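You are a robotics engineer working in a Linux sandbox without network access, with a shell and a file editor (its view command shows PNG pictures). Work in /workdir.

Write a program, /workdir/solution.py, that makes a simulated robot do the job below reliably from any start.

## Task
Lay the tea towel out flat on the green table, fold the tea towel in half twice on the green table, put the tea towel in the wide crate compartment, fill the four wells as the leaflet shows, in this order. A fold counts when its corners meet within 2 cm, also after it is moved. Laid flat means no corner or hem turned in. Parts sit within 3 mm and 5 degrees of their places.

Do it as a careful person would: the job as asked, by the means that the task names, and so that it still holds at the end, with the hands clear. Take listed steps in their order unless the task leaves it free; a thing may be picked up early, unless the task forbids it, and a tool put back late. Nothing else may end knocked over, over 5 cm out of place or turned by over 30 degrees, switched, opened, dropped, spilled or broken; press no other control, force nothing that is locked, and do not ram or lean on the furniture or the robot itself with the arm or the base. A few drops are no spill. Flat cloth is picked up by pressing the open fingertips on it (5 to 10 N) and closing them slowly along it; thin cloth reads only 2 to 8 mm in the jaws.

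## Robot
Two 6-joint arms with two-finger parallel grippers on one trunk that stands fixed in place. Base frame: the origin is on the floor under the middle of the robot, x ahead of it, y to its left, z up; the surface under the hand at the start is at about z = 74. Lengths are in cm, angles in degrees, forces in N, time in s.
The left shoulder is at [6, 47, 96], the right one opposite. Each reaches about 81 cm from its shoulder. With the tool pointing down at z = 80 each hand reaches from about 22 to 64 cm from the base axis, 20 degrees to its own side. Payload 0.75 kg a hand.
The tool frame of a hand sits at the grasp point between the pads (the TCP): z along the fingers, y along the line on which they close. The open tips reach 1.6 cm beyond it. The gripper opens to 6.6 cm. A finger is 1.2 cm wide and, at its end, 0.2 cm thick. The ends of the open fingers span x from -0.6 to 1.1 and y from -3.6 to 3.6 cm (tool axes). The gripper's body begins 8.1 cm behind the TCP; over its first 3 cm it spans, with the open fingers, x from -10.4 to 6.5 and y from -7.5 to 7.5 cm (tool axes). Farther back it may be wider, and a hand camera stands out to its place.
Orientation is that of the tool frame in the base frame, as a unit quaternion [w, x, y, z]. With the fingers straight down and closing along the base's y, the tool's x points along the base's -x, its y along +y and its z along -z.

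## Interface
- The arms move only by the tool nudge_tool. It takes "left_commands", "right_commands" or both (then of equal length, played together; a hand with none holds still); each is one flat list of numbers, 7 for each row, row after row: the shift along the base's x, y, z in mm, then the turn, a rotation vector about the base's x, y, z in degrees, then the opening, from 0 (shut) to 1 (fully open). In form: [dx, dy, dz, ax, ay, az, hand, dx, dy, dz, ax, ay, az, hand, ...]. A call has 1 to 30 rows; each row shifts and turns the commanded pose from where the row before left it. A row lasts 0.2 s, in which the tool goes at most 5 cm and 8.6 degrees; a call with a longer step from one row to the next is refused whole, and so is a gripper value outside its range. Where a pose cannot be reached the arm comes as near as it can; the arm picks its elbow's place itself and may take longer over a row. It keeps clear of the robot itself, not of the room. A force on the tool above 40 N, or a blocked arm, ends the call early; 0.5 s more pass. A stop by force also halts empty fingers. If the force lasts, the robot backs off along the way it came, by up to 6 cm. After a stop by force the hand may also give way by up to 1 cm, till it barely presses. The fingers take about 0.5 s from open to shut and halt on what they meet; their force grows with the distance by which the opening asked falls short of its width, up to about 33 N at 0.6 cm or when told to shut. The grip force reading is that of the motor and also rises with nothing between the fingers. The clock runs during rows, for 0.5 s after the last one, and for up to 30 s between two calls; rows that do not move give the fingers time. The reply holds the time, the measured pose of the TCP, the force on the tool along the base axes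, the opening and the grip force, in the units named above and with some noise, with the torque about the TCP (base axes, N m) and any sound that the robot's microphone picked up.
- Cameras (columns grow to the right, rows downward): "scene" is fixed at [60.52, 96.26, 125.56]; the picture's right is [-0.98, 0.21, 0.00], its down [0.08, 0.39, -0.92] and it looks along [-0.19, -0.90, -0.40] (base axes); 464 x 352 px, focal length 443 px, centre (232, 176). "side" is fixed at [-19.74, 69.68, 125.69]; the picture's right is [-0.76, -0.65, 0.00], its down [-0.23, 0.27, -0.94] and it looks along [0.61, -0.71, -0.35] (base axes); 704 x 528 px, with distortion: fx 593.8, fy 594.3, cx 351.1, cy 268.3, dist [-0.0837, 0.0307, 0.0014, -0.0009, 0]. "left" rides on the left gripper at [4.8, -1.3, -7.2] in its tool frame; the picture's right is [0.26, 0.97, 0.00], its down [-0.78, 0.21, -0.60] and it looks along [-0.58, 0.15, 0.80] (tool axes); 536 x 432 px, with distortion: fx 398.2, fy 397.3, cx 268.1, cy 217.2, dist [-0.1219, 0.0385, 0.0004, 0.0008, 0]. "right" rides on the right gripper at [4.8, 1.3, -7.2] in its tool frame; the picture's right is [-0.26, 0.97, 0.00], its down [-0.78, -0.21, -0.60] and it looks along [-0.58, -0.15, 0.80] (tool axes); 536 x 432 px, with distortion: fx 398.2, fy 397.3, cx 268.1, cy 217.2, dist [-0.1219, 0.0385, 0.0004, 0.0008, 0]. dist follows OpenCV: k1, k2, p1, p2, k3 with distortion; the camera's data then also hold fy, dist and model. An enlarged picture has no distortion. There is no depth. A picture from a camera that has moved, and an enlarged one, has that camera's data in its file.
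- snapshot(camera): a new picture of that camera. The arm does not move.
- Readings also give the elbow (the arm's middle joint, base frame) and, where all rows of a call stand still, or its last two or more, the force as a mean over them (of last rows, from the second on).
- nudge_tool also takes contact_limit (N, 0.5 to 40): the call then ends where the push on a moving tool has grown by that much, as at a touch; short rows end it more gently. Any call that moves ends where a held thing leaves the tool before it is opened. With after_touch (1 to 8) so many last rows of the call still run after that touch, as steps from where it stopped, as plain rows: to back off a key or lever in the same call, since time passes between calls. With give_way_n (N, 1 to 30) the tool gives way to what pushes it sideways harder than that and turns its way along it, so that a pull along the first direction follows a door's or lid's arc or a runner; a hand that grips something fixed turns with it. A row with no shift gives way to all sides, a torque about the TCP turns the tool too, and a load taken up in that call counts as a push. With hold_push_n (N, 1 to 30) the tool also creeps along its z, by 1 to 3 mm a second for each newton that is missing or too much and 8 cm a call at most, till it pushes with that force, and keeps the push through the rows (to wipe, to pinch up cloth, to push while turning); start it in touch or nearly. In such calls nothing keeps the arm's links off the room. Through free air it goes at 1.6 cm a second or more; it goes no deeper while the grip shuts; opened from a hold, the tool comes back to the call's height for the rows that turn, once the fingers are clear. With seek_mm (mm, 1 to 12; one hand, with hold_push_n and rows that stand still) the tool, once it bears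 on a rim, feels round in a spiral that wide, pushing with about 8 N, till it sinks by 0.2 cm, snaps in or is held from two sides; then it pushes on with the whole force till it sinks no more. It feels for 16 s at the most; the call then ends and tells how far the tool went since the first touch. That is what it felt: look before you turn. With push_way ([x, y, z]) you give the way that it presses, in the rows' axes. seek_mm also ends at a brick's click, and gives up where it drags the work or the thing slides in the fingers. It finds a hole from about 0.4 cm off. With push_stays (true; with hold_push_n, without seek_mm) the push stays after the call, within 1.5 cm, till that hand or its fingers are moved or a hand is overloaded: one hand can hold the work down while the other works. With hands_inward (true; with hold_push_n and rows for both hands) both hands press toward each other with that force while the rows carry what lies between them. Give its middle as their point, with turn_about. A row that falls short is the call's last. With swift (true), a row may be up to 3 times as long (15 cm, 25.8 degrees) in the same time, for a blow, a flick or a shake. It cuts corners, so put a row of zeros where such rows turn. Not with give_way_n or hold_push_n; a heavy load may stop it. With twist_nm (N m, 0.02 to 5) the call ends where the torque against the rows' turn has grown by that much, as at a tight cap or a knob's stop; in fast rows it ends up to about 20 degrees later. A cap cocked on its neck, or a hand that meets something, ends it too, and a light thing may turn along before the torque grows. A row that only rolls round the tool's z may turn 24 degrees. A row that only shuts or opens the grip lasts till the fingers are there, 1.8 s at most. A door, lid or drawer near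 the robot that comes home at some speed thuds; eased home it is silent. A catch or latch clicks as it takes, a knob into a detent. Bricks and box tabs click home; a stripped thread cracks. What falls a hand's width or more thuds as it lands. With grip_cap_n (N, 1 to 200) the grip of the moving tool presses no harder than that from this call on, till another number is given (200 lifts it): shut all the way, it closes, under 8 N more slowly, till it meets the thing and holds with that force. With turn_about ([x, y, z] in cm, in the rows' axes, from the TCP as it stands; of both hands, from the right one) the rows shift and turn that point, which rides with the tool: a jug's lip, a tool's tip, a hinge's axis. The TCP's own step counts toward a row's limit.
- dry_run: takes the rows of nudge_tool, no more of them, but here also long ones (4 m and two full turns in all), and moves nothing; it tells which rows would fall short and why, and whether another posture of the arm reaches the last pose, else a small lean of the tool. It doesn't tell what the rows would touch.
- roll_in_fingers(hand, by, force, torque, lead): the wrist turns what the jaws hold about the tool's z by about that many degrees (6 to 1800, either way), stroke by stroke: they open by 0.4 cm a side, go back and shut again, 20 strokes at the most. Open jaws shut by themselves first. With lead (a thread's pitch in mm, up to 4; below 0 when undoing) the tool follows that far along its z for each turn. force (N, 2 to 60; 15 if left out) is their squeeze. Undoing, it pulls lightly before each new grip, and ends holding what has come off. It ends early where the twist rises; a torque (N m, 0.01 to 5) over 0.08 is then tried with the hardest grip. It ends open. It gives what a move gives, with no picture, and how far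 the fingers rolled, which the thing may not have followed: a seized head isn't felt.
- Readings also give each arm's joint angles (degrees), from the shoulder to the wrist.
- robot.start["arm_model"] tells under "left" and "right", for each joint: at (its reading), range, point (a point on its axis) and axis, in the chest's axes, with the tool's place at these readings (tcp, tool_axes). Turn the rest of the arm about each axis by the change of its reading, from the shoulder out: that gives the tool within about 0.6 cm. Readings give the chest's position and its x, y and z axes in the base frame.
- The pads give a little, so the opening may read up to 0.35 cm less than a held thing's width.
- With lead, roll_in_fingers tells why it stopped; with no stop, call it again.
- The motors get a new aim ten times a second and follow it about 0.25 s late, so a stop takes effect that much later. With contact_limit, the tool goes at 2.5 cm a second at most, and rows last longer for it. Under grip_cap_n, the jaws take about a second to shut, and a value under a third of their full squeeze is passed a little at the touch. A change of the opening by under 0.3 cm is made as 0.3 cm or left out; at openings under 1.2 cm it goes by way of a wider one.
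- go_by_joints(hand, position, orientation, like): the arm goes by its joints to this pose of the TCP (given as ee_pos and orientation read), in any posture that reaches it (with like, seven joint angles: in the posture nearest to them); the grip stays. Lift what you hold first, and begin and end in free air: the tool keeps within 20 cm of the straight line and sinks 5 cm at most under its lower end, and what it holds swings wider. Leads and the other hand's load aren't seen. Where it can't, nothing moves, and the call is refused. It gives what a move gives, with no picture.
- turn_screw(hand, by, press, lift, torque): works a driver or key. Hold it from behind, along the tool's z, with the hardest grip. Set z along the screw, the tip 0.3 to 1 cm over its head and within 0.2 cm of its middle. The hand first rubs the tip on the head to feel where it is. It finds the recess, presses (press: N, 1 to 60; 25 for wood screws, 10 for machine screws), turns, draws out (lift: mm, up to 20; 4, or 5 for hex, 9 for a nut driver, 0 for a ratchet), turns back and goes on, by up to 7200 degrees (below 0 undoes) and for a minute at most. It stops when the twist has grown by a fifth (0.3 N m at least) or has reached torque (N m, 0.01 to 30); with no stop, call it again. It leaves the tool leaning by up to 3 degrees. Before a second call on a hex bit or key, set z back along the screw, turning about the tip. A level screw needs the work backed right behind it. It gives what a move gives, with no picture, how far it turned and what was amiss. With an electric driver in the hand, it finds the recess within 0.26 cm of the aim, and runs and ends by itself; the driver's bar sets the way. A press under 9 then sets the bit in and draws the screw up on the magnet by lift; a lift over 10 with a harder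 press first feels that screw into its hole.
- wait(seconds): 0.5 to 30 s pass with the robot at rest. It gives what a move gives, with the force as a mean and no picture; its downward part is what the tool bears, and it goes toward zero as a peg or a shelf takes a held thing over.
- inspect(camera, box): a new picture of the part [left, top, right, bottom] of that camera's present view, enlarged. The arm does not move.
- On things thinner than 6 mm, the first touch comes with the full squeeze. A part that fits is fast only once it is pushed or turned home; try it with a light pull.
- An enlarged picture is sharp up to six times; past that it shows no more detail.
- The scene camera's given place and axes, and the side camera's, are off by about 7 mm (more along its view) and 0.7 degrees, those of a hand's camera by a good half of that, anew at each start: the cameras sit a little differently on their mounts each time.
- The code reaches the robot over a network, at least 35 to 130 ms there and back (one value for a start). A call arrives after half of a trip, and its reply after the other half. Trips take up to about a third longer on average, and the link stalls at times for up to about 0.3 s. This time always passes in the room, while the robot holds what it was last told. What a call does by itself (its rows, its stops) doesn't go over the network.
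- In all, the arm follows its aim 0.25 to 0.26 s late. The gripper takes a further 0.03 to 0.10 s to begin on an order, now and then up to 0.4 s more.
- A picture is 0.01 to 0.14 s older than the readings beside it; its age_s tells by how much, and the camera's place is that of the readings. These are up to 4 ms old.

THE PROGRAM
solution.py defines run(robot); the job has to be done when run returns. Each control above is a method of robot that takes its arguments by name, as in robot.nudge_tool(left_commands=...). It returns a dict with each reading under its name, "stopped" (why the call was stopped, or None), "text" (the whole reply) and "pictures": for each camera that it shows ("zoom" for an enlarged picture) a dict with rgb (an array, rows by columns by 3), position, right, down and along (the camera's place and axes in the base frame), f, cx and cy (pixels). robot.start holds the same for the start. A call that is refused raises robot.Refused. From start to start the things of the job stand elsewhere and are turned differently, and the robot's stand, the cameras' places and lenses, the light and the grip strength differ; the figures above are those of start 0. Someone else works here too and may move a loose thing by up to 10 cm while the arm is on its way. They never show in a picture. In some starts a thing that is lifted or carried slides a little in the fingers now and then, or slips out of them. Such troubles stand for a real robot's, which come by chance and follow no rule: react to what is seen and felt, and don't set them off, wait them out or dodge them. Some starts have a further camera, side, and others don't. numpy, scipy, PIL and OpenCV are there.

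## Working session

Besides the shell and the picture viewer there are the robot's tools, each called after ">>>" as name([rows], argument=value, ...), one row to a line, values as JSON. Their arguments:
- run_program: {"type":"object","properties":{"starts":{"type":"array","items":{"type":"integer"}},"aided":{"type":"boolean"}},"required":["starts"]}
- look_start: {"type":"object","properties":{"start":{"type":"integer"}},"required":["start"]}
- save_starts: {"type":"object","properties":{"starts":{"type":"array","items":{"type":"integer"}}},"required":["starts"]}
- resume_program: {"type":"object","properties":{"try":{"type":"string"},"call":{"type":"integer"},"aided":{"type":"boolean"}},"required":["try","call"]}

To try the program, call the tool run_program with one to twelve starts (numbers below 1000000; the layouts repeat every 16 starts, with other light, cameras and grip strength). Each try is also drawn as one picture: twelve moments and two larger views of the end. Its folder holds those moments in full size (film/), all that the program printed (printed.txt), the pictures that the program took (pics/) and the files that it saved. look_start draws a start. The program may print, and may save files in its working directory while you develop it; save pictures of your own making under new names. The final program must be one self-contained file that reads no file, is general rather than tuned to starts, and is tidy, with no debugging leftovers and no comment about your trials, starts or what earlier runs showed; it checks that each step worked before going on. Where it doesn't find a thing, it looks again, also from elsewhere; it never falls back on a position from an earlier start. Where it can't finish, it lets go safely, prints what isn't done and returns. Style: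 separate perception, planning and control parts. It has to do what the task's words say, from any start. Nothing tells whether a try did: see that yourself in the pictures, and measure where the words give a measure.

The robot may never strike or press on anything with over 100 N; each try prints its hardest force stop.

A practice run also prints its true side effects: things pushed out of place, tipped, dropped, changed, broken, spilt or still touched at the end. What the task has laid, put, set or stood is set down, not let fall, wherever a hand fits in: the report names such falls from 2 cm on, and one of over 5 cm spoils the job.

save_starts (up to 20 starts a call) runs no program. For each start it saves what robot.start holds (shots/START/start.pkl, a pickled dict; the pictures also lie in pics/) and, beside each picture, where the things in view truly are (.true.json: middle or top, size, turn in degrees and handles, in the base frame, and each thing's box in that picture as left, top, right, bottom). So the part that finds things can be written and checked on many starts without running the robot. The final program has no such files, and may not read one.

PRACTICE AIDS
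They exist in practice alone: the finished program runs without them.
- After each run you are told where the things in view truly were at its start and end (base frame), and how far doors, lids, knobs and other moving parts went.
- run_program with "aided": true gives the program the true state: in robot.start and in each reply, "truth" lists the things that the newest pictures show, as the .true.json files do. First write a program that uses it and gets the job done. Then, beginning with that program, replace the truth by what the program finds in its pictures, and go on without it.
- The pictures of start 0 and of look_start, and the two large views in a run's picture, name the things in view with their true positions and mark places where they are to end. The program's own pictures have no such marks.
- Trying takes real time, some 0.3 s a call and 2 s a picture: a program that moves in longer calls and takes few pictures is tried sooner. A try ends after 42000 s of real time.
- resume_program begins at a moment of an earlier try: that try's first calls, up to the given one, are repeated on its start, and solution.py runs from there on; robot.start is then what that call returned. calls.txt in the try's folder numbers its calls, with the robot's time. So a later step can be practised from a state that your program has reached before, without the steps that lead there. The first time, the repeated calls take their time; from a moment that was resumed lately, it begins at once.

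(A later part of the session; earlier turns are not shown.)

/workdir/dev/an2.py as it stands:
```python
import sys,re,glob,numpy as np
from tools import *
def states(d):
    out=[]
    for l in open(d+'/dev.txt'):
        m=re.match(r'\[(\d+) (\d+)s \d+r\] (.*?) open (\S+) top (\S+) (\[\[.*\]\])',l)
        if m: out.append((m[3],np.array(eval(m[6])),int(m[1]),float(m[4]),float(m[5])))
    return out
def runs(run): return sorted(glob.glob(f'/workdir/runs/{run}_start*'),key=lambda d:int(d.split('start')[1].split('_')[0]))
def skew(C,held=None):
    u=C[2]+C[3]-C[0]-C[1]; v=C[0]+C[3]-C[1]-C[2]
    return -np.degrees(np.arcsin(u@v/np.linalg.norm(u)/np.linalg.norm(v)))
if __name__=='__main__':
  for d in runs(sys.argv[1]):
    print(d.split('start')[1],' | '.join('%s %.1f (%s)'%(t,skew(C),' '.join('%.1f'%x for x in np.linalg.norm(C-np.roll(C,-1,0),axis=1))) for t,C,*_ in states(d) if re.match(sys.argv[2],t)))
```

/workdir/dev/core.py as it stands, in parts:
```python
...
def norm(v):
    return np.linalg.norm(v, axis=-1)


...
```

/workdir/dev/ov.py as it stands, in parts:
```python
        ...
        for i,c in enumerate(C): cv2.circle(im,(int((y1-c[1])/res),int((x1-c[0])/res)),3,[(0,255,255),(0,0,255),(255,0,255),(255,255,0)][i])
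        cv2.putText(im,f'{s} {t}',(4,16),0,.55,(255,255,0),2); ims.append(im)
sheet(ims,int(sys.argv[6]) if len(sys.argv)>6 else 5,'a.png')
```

>>> run_program(starts=[3,5,19,21,35,37,51,53,67,69,83,85], aided=true)

```text
start 3: the program ran to its end; ended at 317 s after 223 calls; force stops 0; side effects: none; picture: runs/018_start3/film.png
truly, at the start (base frame, cm): tea towel middle [43.0, 4.9, 75.8], its own corners [[34.0, 12.2, 74.1], [42.1, 11.3, 74.1], [55.5, 14.3, 74.1], [46.7, -12.0, 74.1]], 29% lying open; green table top [55.0, -4.0, 74.0], turned 90.0 degrees; wide crate compartment top [42.0, -30.5, 74.5], turned -90.0 degrees; candle tin middle [43.8, 35.1, 76.8], turned 0.0 degrees; wax melt bar middle [58.6, 25.3, 77.7], turned -157.0 degrees; blue matchbox middle [29.1, 26.2, 76.8], turned 148.0 degrees; small oil bottle middle [48.1, 42.6, 77.8], turned -111.0 degrees; gift crate middle [42.0, -34.0, 75.8], turned -90.0 degrees
truly, at the end (base frame, cm): tea towel middle [41.9, -30.6, 75.2], its own corners [[53.0, -37.3, 74.6], [49.5, -36.2, 74.6], [51.2, -39.9, 77.1], [51.9, -37.1, 76.2]], 24% lying open; green table top [55.0, -4.0, 74.0], turned 90.0 degrees; wide crate compartment top [42.0, -30.5, 74.5], turned -90.0 degrees; candle tin middle [59.4, 49.7, 76.8], turned 21.0 degrees; wax melt bar middle [68.6, 33.9, 77.7], turned 170.0 degrees; blue matchbox middle [68.8, 41.8, 76.8], turned 175.0 degrees; small oil bottle middle [67.0, 49.6, 77.8], turned -100.0 degrees; gift crate middle [42.0, -34.0, 75.8], turned -90.0 degrees; leaflet middle [74.0, -25.0, 87.3], turned -84.0 degrees

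start 5: the program ran to its end; ended at 299 s after 207 calls; force stops 0; side effects: none; picture: runs/018_start5/film.png
truly, at the start (base frame, cm): tea towel middle [46.6, 11.8, 75.9], its own corners [[38.0, 18.8, 74.1], [46.6, 19.0, 74.1], [59.8, 20.1, 76.7], [50.5, -5.8, 74.1]], 28% lying open; green table top [54.9, -4.0, 74.0], turned 90.0 degrees; wide crate compartment top [42.0, -30.5, 74.5], turned -90.0 degrees; candle tin middle [59.0, 48.4, 76.8], turned -82.0 degrees; wax melt bar middle [28.0, 35.3, 77.7], turned -161.0 degrees; blue matchbox middle [40.6, 21.9, 76.8], turned -156.0 degrees; small oil bottle middle [34.4, 40.6, 77.8], turned -174.0 degrees
truly, at the end (base frame, cm): tea towel middle [41.3, -32.6, 75.4], its own corners [[52.2, -32.9, 74.6], [53.9, -34.9, 74.6], [54.1, -35.7, 75.8], [51.9, -34.5, 76.9]], 24% lying open; green table top [54.9, -4.0, 74.0], turned 90.0 degrees; wide crate compartment top [42.0, -30.5, 74.5], turned -90.0 degrees; candle tin middle [59.0, 48.4, 76.8], turned -82.0 degrees; wax melt bar middle [68.2, 42.2, 77.7], turned 174.0 degrees; blue matchbox middle [68.2, 34.3, 76.8], turned 167.0 degrees; small oil bottle middle [68.0, 50.4, 77.8], turned -158.0 degrees; gift crate middle [42.0, -34.0, 75.8], turned -90.0 degrees; leaflet middle [73.3, -38.4, 87.3], turned -97.0 degrees

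start 19: the program ran to its end; ended at 209 s after 143 calls; force stops 0; side effects: none; picture: runs/018_start19/film.png
truly, at the start (base frame, cm): tea towel middle [43.0, 4.9, 75.8], its own corners [[34.0, 12.1, 74.1], [42.1, 11.3, 74.1], [55.5, 14.3, 74.1], [46.7, -12.0, 74.1]], 29% lying open; green table top [54.9, -4.0, 74.0], turned 90.0 degrees; wide crate compartment top [42.0, -30.5, 74.5], turned -90.0 degrees; candle tin middle [43.8, 35.1, 76.8], turned 0.0 degrees; wax melt bar middle [58.6, 25.2, 77.7], turned -157.0 degrees; blue matchbox middle [29.1, 26.2, 76.8], turned 148.0 degrees; small oil bottle middle [48.1, 42.6, 77.8], turned -111.0 degrees; gift crate middle [42.0, -34.0, 75.8], turned -90.0 degrees
truly, at the end (base frame, cm): tea towel middle [41.5, 13.8, 74.3], its own corners [[34.7, -9.2, 74.1], [37.3, -7.9, 75.9], [42.0, 36.2, 75.8], [36.4, 35.5, 75.2]], 45% lying open; green table top [54.9, -4.0, 74.0], turned 90.0 degrees; wide crate compartment top [42.0, -30.5, 74.5], turned -90.0 degrees; candle tin middle [59.1, 49.7, 76.8], turned 21.0 degrees; wax melt bar middle [68.4, 33.8, 77.7], turned 168.0 degrees; blue matchbox middle [68.6, 41.7, 76.8], turned 175.0 degrees; small oil bottle middle [67.2, 49.6, 77.8], turned -100.0 degrees; gift crate middle [42.0, -34.0, 75.8], turned -90.0 degrees

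start 21: the program ran to its end; ended at 323 s after 211 calls; force stops 0; side effects: none; picture: runs/018_start21/film.png
truly, at the start (base frame, cm): tea towel middle [46.6, 11.8, 75.9], its own corners [[38.0, 18.8, 74.1], [46.6, 19.0, 74.1], [59.8, 20.1, 76.7], [50.5, -5.8, 74.1]], 28% lying open; green table top [54.9, -4.0, 74.0], turned 90.0 degrees; wide crate compartment top [42.0, -30.5, 74.5], turned -90.0 degrees; candle tin middle [59.0, 48.4, 76.8], turned -82.0 degrees; wax melt bar middle [28.0, 35.3, 77.7], turned -161.0 degrees; blue matchbox middle [40.6, 21.9, 76.8], turned -156.0 degrees; small oil bottle middle [34.4, 40.6, 77.8], turned -174.0 degrees; gift crate middle [42.0, -34.0, 75.8], turned -90.0 degrees
truly, at the end (base frame, cm): tea towel middle [39.0, -22.7, 75.9], its own corners [[33.2, -17.5, 74.1], [30.5, -18.6, 74.1], [51.6, -33.9, 74.6], [47.5, -36.0, 78.2]], 27% lying open; green table top [54.9, -4.0, 74.0], turned 90.0 degrees; wide crate compartment top [42.0, -30.5, 74.5], turned -90.0 degrees; candle tin middle [59.0, 48.4, 76.8], turned -82.0 degrees; wax melt bar middle [67.8, 42.6, 77.7], turned 176.0 degrees; blue matchbox middle [68.1, 34.3, 76.8], turned 169.0 degrees; small oil bottle middle [68.2, 50.5, 77.8], turned -149.0 degrees; gift crate middle [42.0, -34.0, 75.8], turned -90.0 degrees; leaflet middle [73.3, -38.4, 87.3], turned -97.0 degrees

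start 35: the program ran to its end; ended at 206 s after 142 calls; force stops 0; side effects: none; picture: runs/018_start35/film.png
truly, at the start (base frame, cm): tea towel middle [43.0, 4.9, 75.8], its own corners [[34.0, 12.1, 74.1], [42.1, 11.3, 74.1], [55.5, 14.3, 74.1], [46.7, -12.0, 74.1]], 29% lying open; green table top [54.9, -4.0, 74.0], turned 90.0 degrees; wide crate compartment top [42.0, -30.5, 74.5], turned -90.0 degrees; candle tin middle [43.8, 35.1, 76.8], turned 0.0 degrees; wax melt bar middle [58.6, 25.2, 77.7], turned -157.0 degrees; blue matchbox middle [29.1, 26.2, 76.8], turned 148.0 degrees; small oil bottle middle [48.1, 42.6, 77.8], turned -111.0 degrees; gift crate middle [42.0, -34.0, 75.8], turned -90.0 degrees
truly, at the end (base frame, cm): tea towel middle [45.5, 10.7, 74.4], its own corners [[44.5, -13.0, 74.1], [38.2, -10.2, 74.1], [34.1, 32.0, 74.1], [38.9, 32.2, 74.1]], 55% lying open; green table top [54.9, -4.0, 74.0], turned 90.0 degrees; wide crate compartment top [42.0, -30.5, 74.5], turned -90.0 degrees; candle tin middle [59.3, 49.8, 76.8], turned 21.0 degrees; wax melt bar middle [68.4, 33.8, 77.7], turned 168.0 degrees; blue matchbox middle [68.5, 41.8, 76.8], turned 175.0 degrees; small oil bottle middle [67.2, 49.5, 77.8], turned -101.0 degrees; gift crate middle [42.0, -34.0, 75.8], turned -90.0 degrees

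start 37: the program ran to its end; ended at 303 s after 205 calls; force stops 0; side effects: none; picture: runs/018_start37/film.png
truly, at the start (base frame, cm): tea towel middle [46.5, 11.8, 75.9], its own corners [[38.0, 18.8, 74.1], [46.6, 19.0, 74.1], [59.7, 20.2, 76.7], [50.5, -5.7, 74.1]], 28% lying open; green table top [55.0, -4.0, 74.0], turned 90.0 degrees; wide crate compartment top [42.0, -30.5, 74.5], turned -90.0 degrees; candle tin middle [59.0, 48.4, 76.8], turned -82.0 degrees; wax melt bar middle [28.0, 35.3, 77.7], turned -161.0 degrees; blue matchbox middle [40.5, 21.9, 76.8], turned -156.0 degrees; small oil bottle middle [34.4, 40.6, 77.8], turned -174.0 degrees
truly, at the end (base frame, cm): tea towel middle [40.7, -31.2, 76.1], its own corners [[50.3, -34.8, 74.6], [46.4, -31.6, 74.7], [49.1, -37.3, 74.6], [42.2, -30.8, 77.8]], 19% lying open; green table top [55.0, -4.0, 74.0], turned 90.0 degrees; wide crate compartment top [42.0, -30.5, 74.5], turned -90.0 degrees; candle tin middle [59.0, 48.4, 76.8], turned -82.0 degrees; wax melt bar middle [68.0, 42.6, 77.7], turned 176.0 degrees; blue matchbox middle [67.9, 34.5, 76.8], turned 169.0 degrees; small oil bottle middle [68.1, 50.5, 77.8], turned -156.0 degrees; gift crate middle [42.0, -34.0, 75.8], turned -90.0 degrees; leaflet middle [73.3, -38.4, 87.3], turned -97.0 degrees

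start 51: the program ran to its end; ended at 269 s after 182 calls; force stops 0; side effects: none; picture: runs/018_start51/film.png
truly, at the start (base frame, cm): tea towel middle [43.0, 4.9, 75.8], its own corners [[34.0, 12.1, 74.1], [42.1, 11.3, 74.1], [55.5, 14.3, 74.1], [46.7, -12.0, 74.1]], 29% lying open; green table top [54.9, -4.0, 74.0], turned 90.0 degrees; wide crate compartment top [42.0, -30.5, 74.5], turned -90.0 degrees; candle tin middle [43.8, 35.1, 76.8], turned 0.0 degrees; wax melt bar middle [58.6, 25.2, 77.7], turned -157.0 degrees; blue matchbox middle [29.1, 26.2, 76.8], turned 148.0 degrees; small oil bottle middle [48.1, 42.6, 77.8], turned -111.0 degrees; gift crate middle [42.0, -34.0, 75.8], turned -90.0 degrees
truly, at the end (base frame, cm): tea towel middle [39.0, 30.0, 74.3], its own corners [[34.7, 6.6, 74.1], [33.0, 7.1, 74.1], [29.0, 51.9, 74.1], [31.4, 52.0, 74.4]], 51% lying open; green table top [54.9, -4.0, 74.0], turned 90.0 degrees; wide crate compartment top [42.0, -30.5, 74.5], turned -90.0 degrees; candle tin middle [59.4, 49.9, 76.8], turned 32.0 degrees; wax melt bar middle [68.4, 33.7, 77.7], turned 168.0 degrees; blue matchbox middle [68.3, 41.7, 76.8], turned 175.0 degrees; small oil bottle middle [66.8, 49.6, 77.8], turned -102.0 degrees; gift crate middle [42.0, -34.0, 75.8], turned -90.0 degrees
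,robot.n); transfer(g,u,(7.4,5.)[K%2],(3.6,4.2)[K//2%2])
  File "solution.py", line 987, in fold2E
    if not g.holds_cloth(h): raise Failure('no edge grip')
                             ^^^^^^^^^^^^^^^^^^^^^^^^^^^^^
<run_path>.Failure: no edge grip

start 53: the program ran to its end; ended at 208 s after 142 calls; force stops 0; side effects: none; picture: runs/018_start53/film.png
truly, at the start (base frame, cm): tea towel middle [46.6, 11.8, 75.9], its own corners [[38.0, 18.8, 74.1], [46.6, 19.0, 74.1], [59.8, 20.1, 76.7], [50.5, -5.8, 74.1]], 28% lying open; green table top [54.9, -4.0, 74.0], turned 90.0 degrees; wide crate compartment top [42.0, -30.5, 74.5], turned -90.0 degrees; candle tin middle [59.0, 48.4, 76.8], turned -82.0 degrees; wax melt bar middle [28.0, 35.3, 77.7], turned -161.0 degrees; blue matchbox middle [40.6, 21.9, 76.8], turned -156.0 degrees; small oil bottle middle [34.4, 40.6, 77.8], turned -174.0 degrees
truly, at the end (base frame, cm): tea towel middle [35.8, 13.8, 74.4], its own corners [[28.4, -8.2, 74.1], [29.6, -7.5, 74.3], [29.4, 36.5, 74.1], [33.2, 36.0, 75.3]], 49% lying open; green table top [54.9, -4.0, 74.0], turned 90.0 degrees; candle tin middle [59.0, 48.4, 76.8], turned -82.0 degrees; wax melt bar middle [68.5, 42.2, 77.7], turned 174.0 degrees; blue matchbox middle [67.3, 34.5, 76.8], turned 170.0 degrees; small oil bottle middle [68.0, 50.4, 77.8], turned -156.0 degrees; gift crate middle [42.0, -34.0, 75.8], turned -90.0 degrees

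start 67: the program ran to its end; ended at 221 s after 144 calls; force stops 0; side effects: none; picture: runs/018_start67/film.png
truly, at the start (base frame, cm): tea towel middle [43.0, 4.9, 75.8], its own corners [[34.0, 12.1, 74.1], [42.1, 11.3, 74.1], [55.5, 14.3, 74.1], [46.7, -12.0, 74.1]], 29% lying open; green table top [54.9, -4.0, 74.0], turned 90.0 degrees; wide crate compartment top [42.0, -30.5, 74.5], turned -90.0 degrees; candle tin middle [43.8, 35.1, 76.8], turned 0.0 degrees; wax melt bar middle [58.6, 25.2, 77.7], turned -157.0 degrees; blue matchbox middle [29.1, 26.2, 76.8], turned 148.0 degrees; small oil bottle middle [48.1, 42.6, 77.8], turned -111.0 degrees
truly, at the end (base frame, cm): tea towel middle [41.2, 14.8, 74.4], its own corners [[32.9, -8.0, 74.1], [35.0, -6.2, 74.9], [39.2, 38.2, 75.5], [40.1, 33.0, 74.1]], 46% lying open; green table top [54.9, -4.0, 74.0], turned 90.0 degrees; wide crate compartment top [42.0, -30.5, 74.5], turned -90.0 degrees; candle tin middle [59.3, 49.8, 76.8], turned 21.0 degrees; wax melt bar middle [68.1, 33.9, 77.7], turned 168.0 degrees; blue matchbox middle [68.4, 41.8, 76.8], turned 175.0 degrees; small oil bottle middle [66.9, 49.7, 77.8], turned -101.0 degrees; gift crate middle [42.0, -34.0, 75.8], turned -90.0 degrees

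start 69: the program ran to its end; ended at 199 s after 133 calls; force stops 0; side effects: none; picture: runs/018_start69/film.png
truly, at the start (base frame, cm): tea towel middle [46.6, 11.8, 75.9], its own corners [[38.0, 18.8, 74.1], [46.6, 19.0, 74.1], [59.8, 20.1, 76.7], [50.5, -5.8, 74.1]], 28% lying open; green table top [54.9, -4.0, 74.0], turned 90.0 degrees; wide crate compartment top [42.0, -30.5, 74.5], turned -90.0 degrees; candle tin middle [59.0, 48.4, 76.8], turned -82.0 degrees; wax melt bar middle [28.0, 35.3, 77.7], turned -161.0 degrees; blue matchbox middle [40.6, 21.9, 76.8], turned -156.0 degrees; small oil bottle middle [34.4, 40.6, 77.8], turned -174.0 degrees; gift crate middle [42.0, -34.0, 75.8], turned -90.0 degrees
truly, at the end (base frame, cm): tea towel middle [41.1, 13.9, 74.4], its own corners [[34.2, -9.4, 74.1], [37.6, -7.3, 76.3], [35.2, 36.2, 75.9], [37.4, 32.9, 74.1]], 47% lying open; green table top [54.9, -4.0, 74.0], turned 90.0 degrees; wide crate compartment top [42.0, -30.5, 74.5], turned -90.0 degrees; candle tin middle [59.0, 48.4, 76.8], turned -82.0 degrees; wax melt bar middle [67.9, 42.4, 77.7], turned 175.0 degrees; blue matchbox middle [68.0, 34.3, 76.8], turned 169.0 degrees; small oil bottle middle [68.4, 50.5, 77.8], turned -159.0 degrees; gift crate middle [42.0, -34.0, 75.8], turned -90.0 degrees

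start 83: the program ran to its end; ended at 307 s after 216 calls; force stops 0; side effects: none; picture: runs/018_start83/film.png
truly, at the start (base frame, cm): tea towel middle [43.0, 4.9, 75.8], its own corners [[34.0, 12.2, 74.1], [42.1, 11.3, 74.1], [55.5, 14.3, 74.1], [46.7, -12.0, 74.1]], 29% lying open; green table top [55.0, -4.0, 74.0], turned 90.0 degrees; wide crate compartment top [42.0, -30.5, 74.5], turned -90.0 degrees; candle tin middle [43.8, 35.1, 76.8], turned 0.0 degrees; wax melt bar middle [58.6, 25.3, 77.7], turned -157.0 degrees; blue matchbox middle [29.1, 26.2, 76.8], turned 148.0 degrees; small oil bottle middle [48.1, 42.6, 77.8], turned -111.0 degrees; gift crate middle [42.0, -34.0, 75.8], turned -90.0 degrees
truly, at the end (base frame, cm): tea towel middle [38.2, -21.9, 76.0], its own corners [[39.7, -19.5, 74.5], [33.6, -11.4, 74.7], [49.2, -38.2, 75.3], [47.0, -36.9, 76.3]], 29% lying open; green table top [55.0, -4.0, 74.0], turned 90.0 degrees; wide crate compartment top [42.0, -30.5, 74.5], turned -90.0 degrees; candle tin middle [59.0, 49.5, 76.8], turned 21.0 degrees; wax melt bar middle [68.5, 33.9, 77.7], turned 168.0 degrees; blue matchbox middle [68.2, 41.7, 76.8], turned 175.0 degrees; small oil bottle middle [66.8, 49.7, 77.8], turned -100.0 degrees; gift crate middle [42.0, -34.0, 75.8], turned -90.0 degrees; leaflet middle [74.0, -25.0, 87.3], turned -84.0 degrees

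start 85: the program ran to its end; ended at 299 s after 211 calls; force stops 0; side effects: none; picture: runs/018_start85/film.png
truly, at the start (base frame, cm): tea towel middle [46.6, 11.8, 75.9], its own corners [[38.0, 18.8, 74.1], [46.6, 19.0, 74.1], [59.8, 20.1, 76.7], [50.5, -5.8, 74.1]], 28% lying open; green table top [54.9, -4.0, 74.0], turned 90.0 degrees; wide crate compartment top [42.0, -30.5, 74.5], turned -90.0 degrees; candle tin middle [59.0, 48.4, 76.8], turned -82.0 degrees; wax melt bar middle [28.0, 35.3, 77.7], turned -161.0 degrees; blue matchbox middle [40.6, 21.9, 76.8], turned -156.0 degrees; small oil bottle middle [34.4, 40.6, 77.8], turned -174.0 degrees; gift crate middle [42.0, -34.0, 75.8], turned -90.0 degrees
truly, at the end (base frame, cm): tea towel middle [41.5, -29.7, 75.0], its own corners [[53.0, -33.8, 74.6], [52.3, -35.7, 74.6], [53.4, -36.4, 76.2], [52.8, -33.9, 75.3]], 27% lying open; green table top [54.9, -4.0, 74.0], turned 90.0 degrees; wide crate compartment top [42.0, -30.5, 74.5], turned -90.0 degrees; candle tin middle [59.0, 48.4, 76.8], turned -82.0 degrees; wax melt bar middle [68.2, 42.6, 77.7], turned 176.0 degrees; blue matchbox middle [68.2, 34.6, 76.8], turned 168.0 degrees; small oil bottle middle [67.9, 50.3, 77.8], turned -141.0 degrees; gift crate middle [42.0, -34.0, 75.8], turned -90.0 degrees; leaflet middle [73.3, -38.4, 87.3], turned -97.0 degrees
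```

```bash
cd /workdir/dev; cat > a1.py <<'E'
from an2 import *
from collections import defaultdict
T=defaultdict(list)
for d in runs('018'):
    S={t:(C,o) for t,C,n,o,top in states(d)}; txt=open(d+'/dev.txt').read(); v=re.search(r'variant (.*)',txt)[1]; taut='T' if '1.5' in v else '-'; s=d.split('start')[1]
    for tag,i,k,a,b in re.findall(r'OFF (laid(\d)(\w+)) (\S+) (\S+)',txt): T[(k,int(i)%2)].append(f'{s}{taut}:{float(a):.0f},{float(b):.0f},{S[tag][1]*100:.0f}')
    C,o=S['lay']; print(s,v,'lay',o,np.linalg.norm(C-np.roll(C,-1,0),axis=1).round(1),C[:,2],re.findall(r'OFF (flipped.*?) \[',txt),*re.findall(r'GAP1 (.*)',txt),re.findall(r'(GAP[2s3]) [^A-Z]*?\]\] (\S+)',txt))
for k in sorted(T): print(k,*T[k])
E
python3 a1.py;  B=3 python3 ov.py 018 FOLD1 '' 24,56,-14,40 .15 3; cp ../view/a.png ../view/b.png; B=7 python3 ov.py 018 'lay$' '' 24,64,-14,38 .15 4
```

```text
3 {'taut': 0, 'more': 0} lay 0.99 [29.8 44.7 31.2 45.6] [74.1 74.1 74.1 74.1] ['flippedshallow 16.0 17.9'] [-1.7  0.1] [0.6 1. ] [('GAP2', '2.43'), ('GAPs', '2.35'), ('GAP3', '4.07')]
5 {'taut': 0, 'more': 0.5} lay 0.93 [30.2 44.4 27.1 43.8] [74.1 74.5 74.8 74.1] ['flippedquick 17.6 17.6'] [-1.1  0.8] [-2.6  1.3] [('GAP2', '4.27'), ('GAPs', '4.4'), ('GAP3', '3.38')]
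19 {'taut': 1.5, 'more': 0} lay 0.97 [30.1 43.1 28.  42.9] [74.1 74.1 74.1 74.1] ['flippedshallow 16.8 18.1'] [5.6 0.7] [2.6 1.3] []
21 {'taut': 1.5, 'more': 0.5} lay 0.97 [29.9 44.2 28.3 44.6] [74.1 74.1 76.2 76. ] ['flippedquick 16.7 18.4'] [0.  1.2] [-2.1  1.7] [('GAP2', '6.86'), ('GAPs', '6.16'), ('GAP3', '26.06')]
35 {'taut': 0, 'more': 0} lay 0.95 [26.7 44.1 30.4 45.4] [74.2 74.1 74.1 74.1] ['flippedmid 11.9 6.5'] [-4.8 -0.2] [-6.3  2.8] []
37 {'taut': 0, 'more': 0.5} lay 0.97 [31.  44.4 29.3 44.7] [74.1 74.4 76.  75.8] ['flippedsoft2 16.2 17.9'] [-2.5  0.2] [0.  1.1] [('GAP2', '12.17'), ('GAPs', '12.17'), ('GAP3', '9.48')]
51 {'taut': 1.5, 'more': 0} lay 0.88 [28.3 43.9 26.7 45.4] [74.1 74.1 74.8 74.1] ['flippedmid 14.9 15.6'] [-1.4  0.1] [-0.8  0.6] []
53 {'taut': 1.5, 'more': 0.5} lay 0.98 [29.9 44.2 31.  44.7] [74.2 74.2 74.8 74.1] ['flippedsoft2 14.4 18.3'] [-3.8  0.5] [1.2 0.7] []
67 {'taut': 0, 'more': 0} lay 0.98 [28.4 43.3 31.  45.6] [74.1 74.1 74.1 74.4] ['flippedquick 10.2 16.6'] [-0.9  5.2] [2.1 1.8] []
69 {'taut': 0, 'more': 0.5} lay 0.9 [30.  45.  29.3 41.1] [74.1 74.1 74.4 74.2] ['flippedshallow 15.6 18.9'] [-2.2  3.3] [3.4 2.1] []
83 {'taut': 1.5, 'more': 0} lay 0.98 [29.6 43.  29.3 44.5] [74.2 74.1 74.1 75.9] ['flippedquick 13.1 12.5'] [-0.2  2.9] [-1.1  2.1] [('GAP2', '5.79'), ('GAPs', '6.82'), ('GAP3', '31.01')]
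85 {'taut': 1.5, 'more': 0.5} lay 1.0 [31.2 44.9 31.5 45.6] [74.1 74.1 74.3 74.5] ['flippedshallow 21.4 19.0'] [-2.8  0. ] [-1.9  1.1] [('GAP2', '4.12'), ('GAPs', '4.22'), ('GAP3', '2.63')]
('mid', 0) 3-:29,26,94 5-:24,27,87 19T:30,26,93 21T:26,28,91 35-:30,27,96 37-:23,26,83 51T:26,26,86 53T:27,28,91 67-:30,27,96 69-:29,28,95 83T:28,28,95 85T:28,27,92
('mid', 1) 3-:23,25,83 5-:23,24,82 19T:27,25,88 21T:21,27,88 37-:19,24,83 53T:24,25,84 67-:28,26,89 69-:28,25,87 83T:26,26,89 85T:24,27,82
('quick', 0) 3-:29,27,96 5-:28,27,93 19T:30,27,94 21T:28,28,92 35-:30,27,97 37-:27,27,92 51T:28,28,92 53T:28,27,92 67-:30,27,96 69-:24,28,94 83T:30,26,93 85T:30,27,95
('quick', 1) 3-:25,27,88 19T:28,28,91 35-:29,26,91 37-:25,26,85 51T:25,26,86 53T:27,26,85 69-:29,26,90 85T:26,28,87
('shallow', 0) 3-:28,25,90 5-:25,26,86 19T:28,25,88 21T:24,25,83 35-:27,24,87 37-:24,25,84 51T:25,26,85 53T:24,25,83 67-:28,25,90 69-:26,25,85 83T:28,25,89 85T:26,24,83
('shallow', 1) 5-:22,23,79 21T:21,24,84 35-:26,25,89 37-:18,23,79 51T:20,23,78 53T:18,23,80 67-:26,26,89 83T:26,25,86
('soft2', 0) 3-:29,28,98 5-:23,28,92 19T:26,28,94 21T:29,28,94 35-:24,28,91 37-:29,28,95 51T:30,27,96 53T:29,28,93 67-:28,28,94 69-:27,28,89 83T:28,28,92 85T:30,27,95
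('soft2', 1) 3-:25,28,88 5-:28,26,89 19T:28,28,90 21T:22,26,84 35-:25,26,90 51T:25,27,87 67-:25,28,91 69-:22,28,89 83T:23,28,88 85T:26,29,88
```

View /workdir/view/a.png

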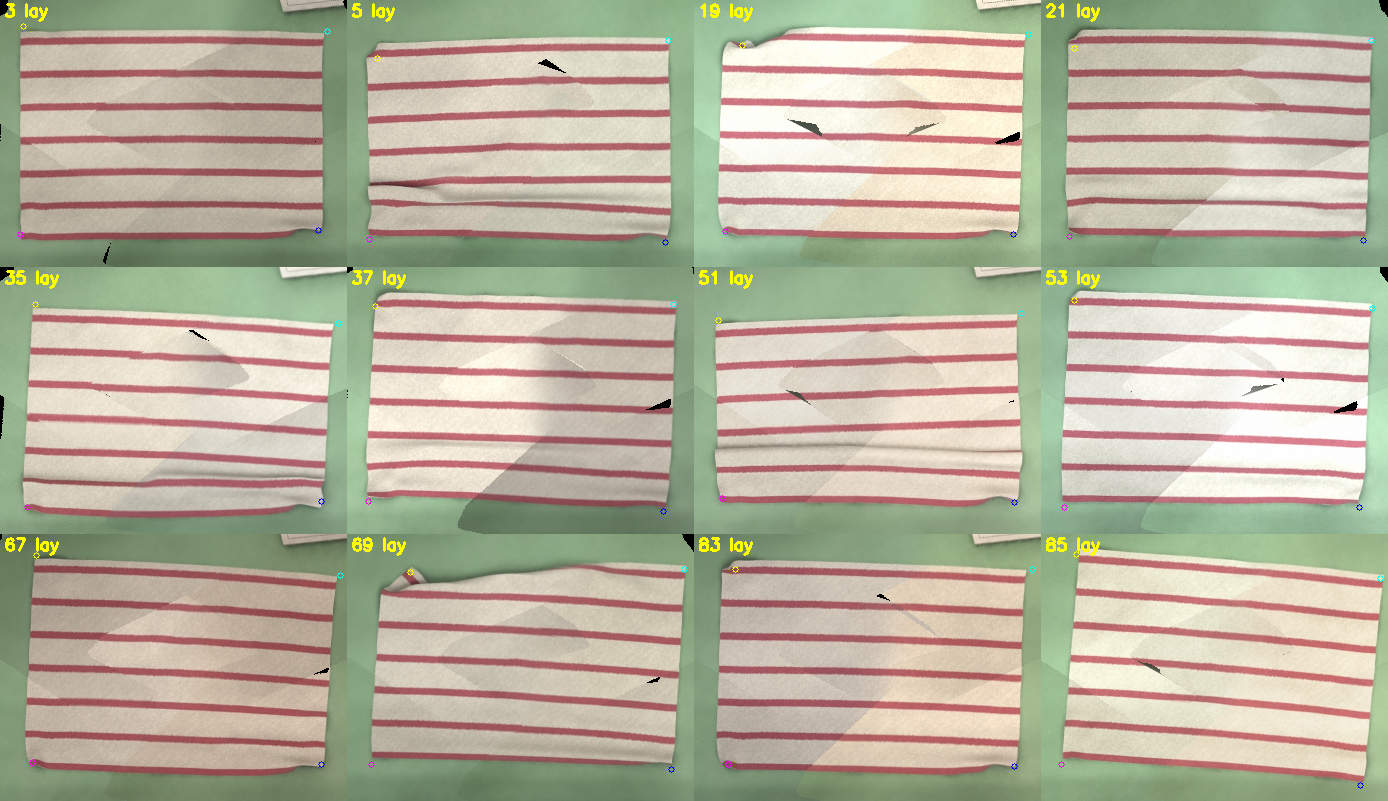

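View /workdir/view/b.png

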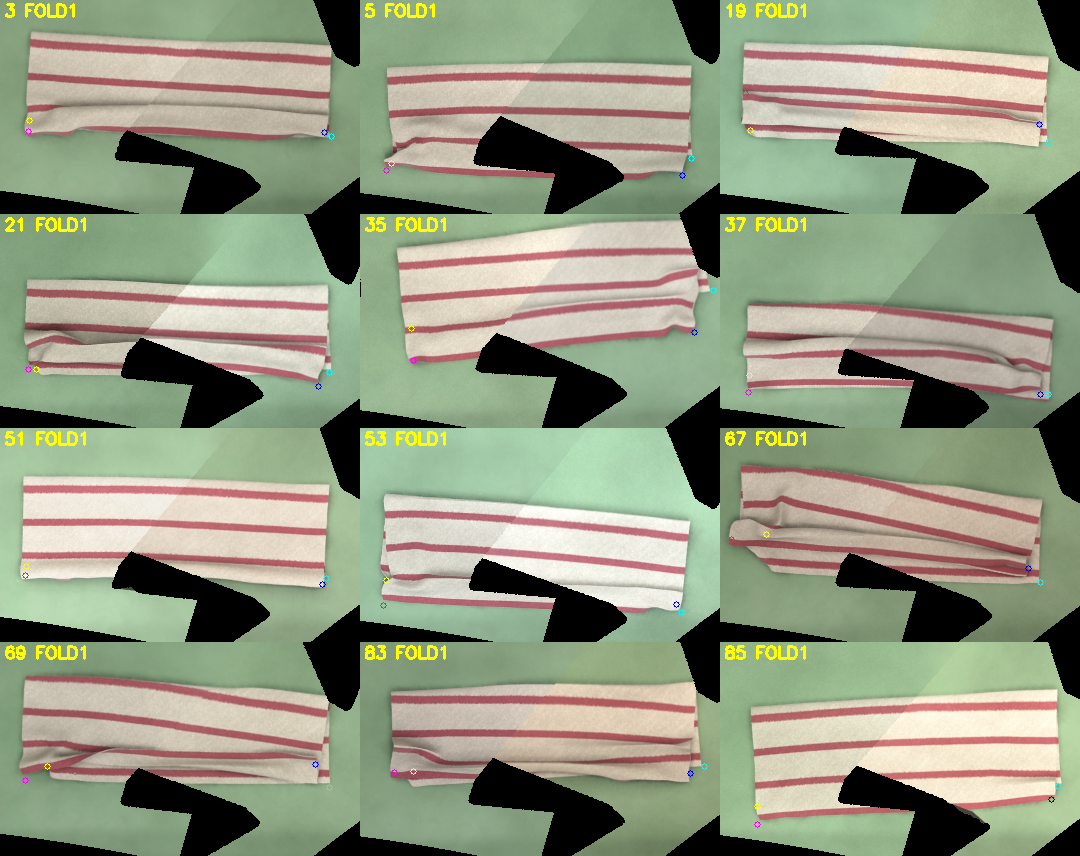

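```bash
cd /workdir/dev; sed -n 1,32p cl2.py | cut -c1-260; sed -n 97,110p cl.py | cut -c1-260; python3 - <<'E'
import re,glob
for d in sorted(glob.glob('/workdir/runs/013_start*')):
    L=open(d+'/dev.txt').read().split('\n'); i=[k for k,l in enumerate(L) if 'FLAT CALL' in l]; j=[k for k,l in enumerate(L) if 'GRIP1 CALL' in l]
    if i and j: print(d[-3:],[re.sub(r'.* (\w) tip.*op (\S+).*',r'\1\2',l)[:60] for l in L[i[0]+1:j[0]] if 'op ' in l and 'open' not in l])
E
B=3 python3 - <<'E'
import sys,os
sys.argv=['','013','fold1','3,5,19,21,35,37,51,67,69,83,85','21,63,-22,28','.2','6']
s=open('/workdir/dev/ov.py').read().replace("ims.append(im)","ims.append(im); break")
exec(s)
E
```

```text
SG={'left':1,'right':-1}
def pinch_pose(k,width,z=TABLE_Z):
    s=k.get('step',0)/max(width+.2,1.5); R=turn_matrix(np.r_[across(k['n']),0]*math.degrees(math.asin(s)))@tool_axes(k['yaw'],k['pitch'])
    c=k['spot']-k['n']*k.get('plow',0)*(k['w']-width)/2
    return Pose(at_height(c,z+(width/2+.1)*s+.6*abs(R[2,0]))-R@[.25,0,TIP_REACH],R)
def press(g,poses,push):
    """from just above onto the poses; returns how much higher each hand came to rest"""
    g.play({h:g.track(h,[P,P],[3,3]) for h,P in poses.items()},None,{h:[0,0,0,push/2,push] for h in poses})
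    dz={h:float(np.clip(g.pose(h).p[2]-P.p[2],-.5,.8)) for h,P in poses.items()}; return dz
def pinch(g,G,push=7,look=False,rows=6,above=7):
    for h,k in G.items(): k.setdefault('spot',(k['P'].p+k['P'].R@[.25,0,TIP_REACH])[:2])
    z=TABLE_Z+.2
    g.move({h:upright(g,h,pinch_pose(k,k['w']).p+[0,0,above],k['yaw'],k.get('least',0)) for h,k in G.items()},by_joints=True,widths={h:G[h]['w'] for h in G},ease=False,speed=20)
    g.move({h:pinch_pose(k,k['w'],z+1.2) for h,k in G.items()},speed=10); g.settle(G,.2,2)
    dz=press(g,{h:pinch_pose(k,k['w'],z) for h,k in G.items()},push); rep(g,G,'touch')
    ws={h:list(np.linspace(k['w'],0,rows+1))+[0,0] for h,k in G.items()}
    tracks={h:g.track(h,[pinch_pose(k,max(.4,a),z+dz[h]) for a in [k['w']]+ws[h][:-1]],[1]*len(ws[h])) for h,k in G.items()}
    g.play(tracks,ws,{h:[push] for h in G}); rep(g,G,'shut')
    g.move({h:pinch_pose(dict(k,step=0),.4,z+2.8) for h,k in G.items()},speed=7,ease=False)
    if look: [g.look(h) for h in G]
def rep(g,hands,tag):
    for h in hands:
        a,b=g.pose(h),g.target(h); g.robot.say(tag,h[0],a.p,'err',a.p-b.p,turn_vector(a.R@b.R.T).round(1),'F',g.force(h),'op',g.opening(h))
def sure(g,make,hands,look=False):
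    G={}; todo=list(hands)
    for k in range(4):
        now={h:make(h,k) for h in todo}; pinch(g,now,look=look); G.update(now)
        g.robot.say('TRY',k,{h:(g.opening(h),round(now[h]['w'],1),now[h]['pitch']) for h in now})
        todo=[h for h in todo if g.opening(h)<.08]
        if not todo: return G
        [g.look(h) for h in todo]; tw(g,'retry')
    raise Failure('no grip')
def arch(g,h,c,close,w,swing=0,want=None,z=TABLE_Z,**kw):
    least=kw.get('least',0)
    arm=g.arms[h]; best=None
    for sw in np.arange(-swing,swing+1,15):
        for flip in(90,-90):
            yaw=wrap(close+sw+flip)
            for pitch in sorted(range(least or -36,46,3),key=abs):
                P=tip_pose(c,yaw,pitch,z)
                if all(arm.inverse(x,3) is not None for x in(P,raised(P,4))):
                    cost=abs(pitch)+abs(sw)*.3+abs(wrap(yaw-(heading(c-arm.shoulder[:2]) if want is None else want)))*(.1 if want is None else 1)
                    if best is None or cost<best[0]: best=(cost,dict(P=P,yaw=yaw,n=along(close+sw),w=w,at=c,pitch=pitch,sw=sw,**kw))
                    break
    if best is None: raise Failure('no pinch %s %s'%(h,c))
    return best[1]
t19 ['[75 161s 914r] touch l [54.68  6.78 75.9 ] err [ 0.02  0.01 ', '[75 161s 914r] touch r [29.41  7.05 75.95] err [-0.01 -0.03 ', '[76 168s 1013r] shut l [54.7   6.72 75.96] err [ 0.03 -0.06 ', '[76 168s 1013r] shut r [29.36  7.02 75.94] err [-0.06 -0.05 ']
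t21 ['[55 110s 549r] touch l [55.15  7.92 75.82] err [ 0.    0.08 ', '[55 110s 549r] touch r [28.96  9.25 76.07] err [-0.15 -0.01 ', '[56 112s 578r] shut l [55.17  8.04 75.79] err [0. 0. 0.] [0.', '[56 112s 578r] shut r [28.97  9.32 76.07] err [0. 0. 0.] [0.']
rt3 ['[74 144s 764r] touch l [55.02  7.82 75.78] err [-0.34 -0.11 ', '[74 144s 764r] touch r [29.98  8.29 75.9 ] err [-0.    0.02 ', '[75 147s 795r] shut l [55.13  7.66 75.74] err [-0.23 -0.27 -', '[75 147s 795r] shut r [29.99  8.32 75.91] err [0.01 0.06 0. ']
t35 ['[82 163s 981r] touch l [54.87  6.88 76.05] err [0.26 0.08 0.', '[82 163s 981r] touch r [29.46  8.57 75.97] err [-0.14  0.17 ', '[83 171s 1055r] shut l [54.81  7.12 75.95] err [ 0.21  0.31 ', '[83 171s 1055r] shut r [29.59  8.57 75.95] err [-0.01  0.17 ', '[90 177s 1112r] touch l [53.2   6.05 76.56] err [0. 0. 0.] [', '[91 180s 1139r] shut l [53.    6.35 76.01] err [-0.22  0.19 ']
t37 ['[57 115s 593r] touch l [55.01  5.53 76.04] err [-0.03 -0.15 ', '[57 115s 593r] touch r [29.4   7.58 75.81] err [-0.07  0.1  ', '[58 123s 674r] shut l [54.99  5.49 75.99] err [-0.04 -0.19 -', '[58 123s 674r] shut r [29.43  7.65 75.86] err [-0.04  0.18  ']
rt5 ['[55 112s 588r] touch l [54.34  5.16 75.99] err [-0.13 -0.25 ', '[55 112s 588r] touch r [29.27  7.1  75.69] err [-0.32 -0.03 ', '[56 115s 619r] shut l [54.36  5.04 76.07] err [0. 0. 0.] [0.', '[56 115s 619r] shut r [29.29  7.14 75.74] err [0. 0. 0.] [0.']
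t51 ['[85 165s 920r] touch l [53.67  3.63 75.71] err [-0.11 -0.04 ', '[85 165s 920r] touch r [29.39  5.4  75.85] err [-0.01  0.07 ', '[86 178s 1057r] shut l [53.65  3.5  75.73] err [-0.12 -0.16 ', '[86 178s 1057r] shut r [29.32  5.5  75.84] err [-0.07  0.17 ']
t53 []
t67 ['[84 168s 927r] touch l [55.18  8.   76.17] err [ 0.02 -0.32 ', '[84 168s 927r] touch r [29.97  8.67 76.11] err [0.02 0.1  0.', '[85 171s 959r] shut l [55.08  8.01 76.49] err [-0.08 -0.32  ', '[85 171s 959r] shut r [29.98  8.72 76.22] err [0.03 0.14 0.1', '[93 179s 1025r] touch l [52.89  8.21 75.89] err [ 0.01 -0.12', '[94 183s 1070r] shut l [52.82  8.04 75.89] err [-0.05 -0.29 ']
t69 ['[56 113s 613r] touch l [54.27  6.63 75.84] err [-0.12 -0.07 ', '[56 113s 613r] touch r [28.76  8.23 75.84] err [-0.06  0.07 ', '[57 125s 719r] shut l [54.28  6.59 75.91] err [-0.11 -0.1   ', '[57 125s 719r] shut r [28.77  8.17 75.84] err [-0.04  0.01 -']
t83 ['[90 160s 905r] touch l [53.23 10.12 75.76] err [-0.05 -0.33 ', '[90 160s 905r] touch r [27.69  8.78 75.89] err [0.05 0.06 0.', '[91 168s 986r] shut l [53.14 10.1  75.71] err [-0.14 -0.35 -', '[91 168s 986r] shut r [27.67  8.86 75.94] err [0.04 0.14 0.0']
t85 ['[55 109s 569r] touch l [55.72  7.3  75.97] err [ 0.33  0.36 ', '[55 109s 569r] touch r [29.71  7.9  75.74] err [-0.11  0.04 ', '[56 118s 645r] shut l [55.76  7.27 75.97] err [ 0.37  0.33 -', '[56 118s 645r] shut r [29.85  8.18 75.81] err [0.03 0.32 0.0']
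```

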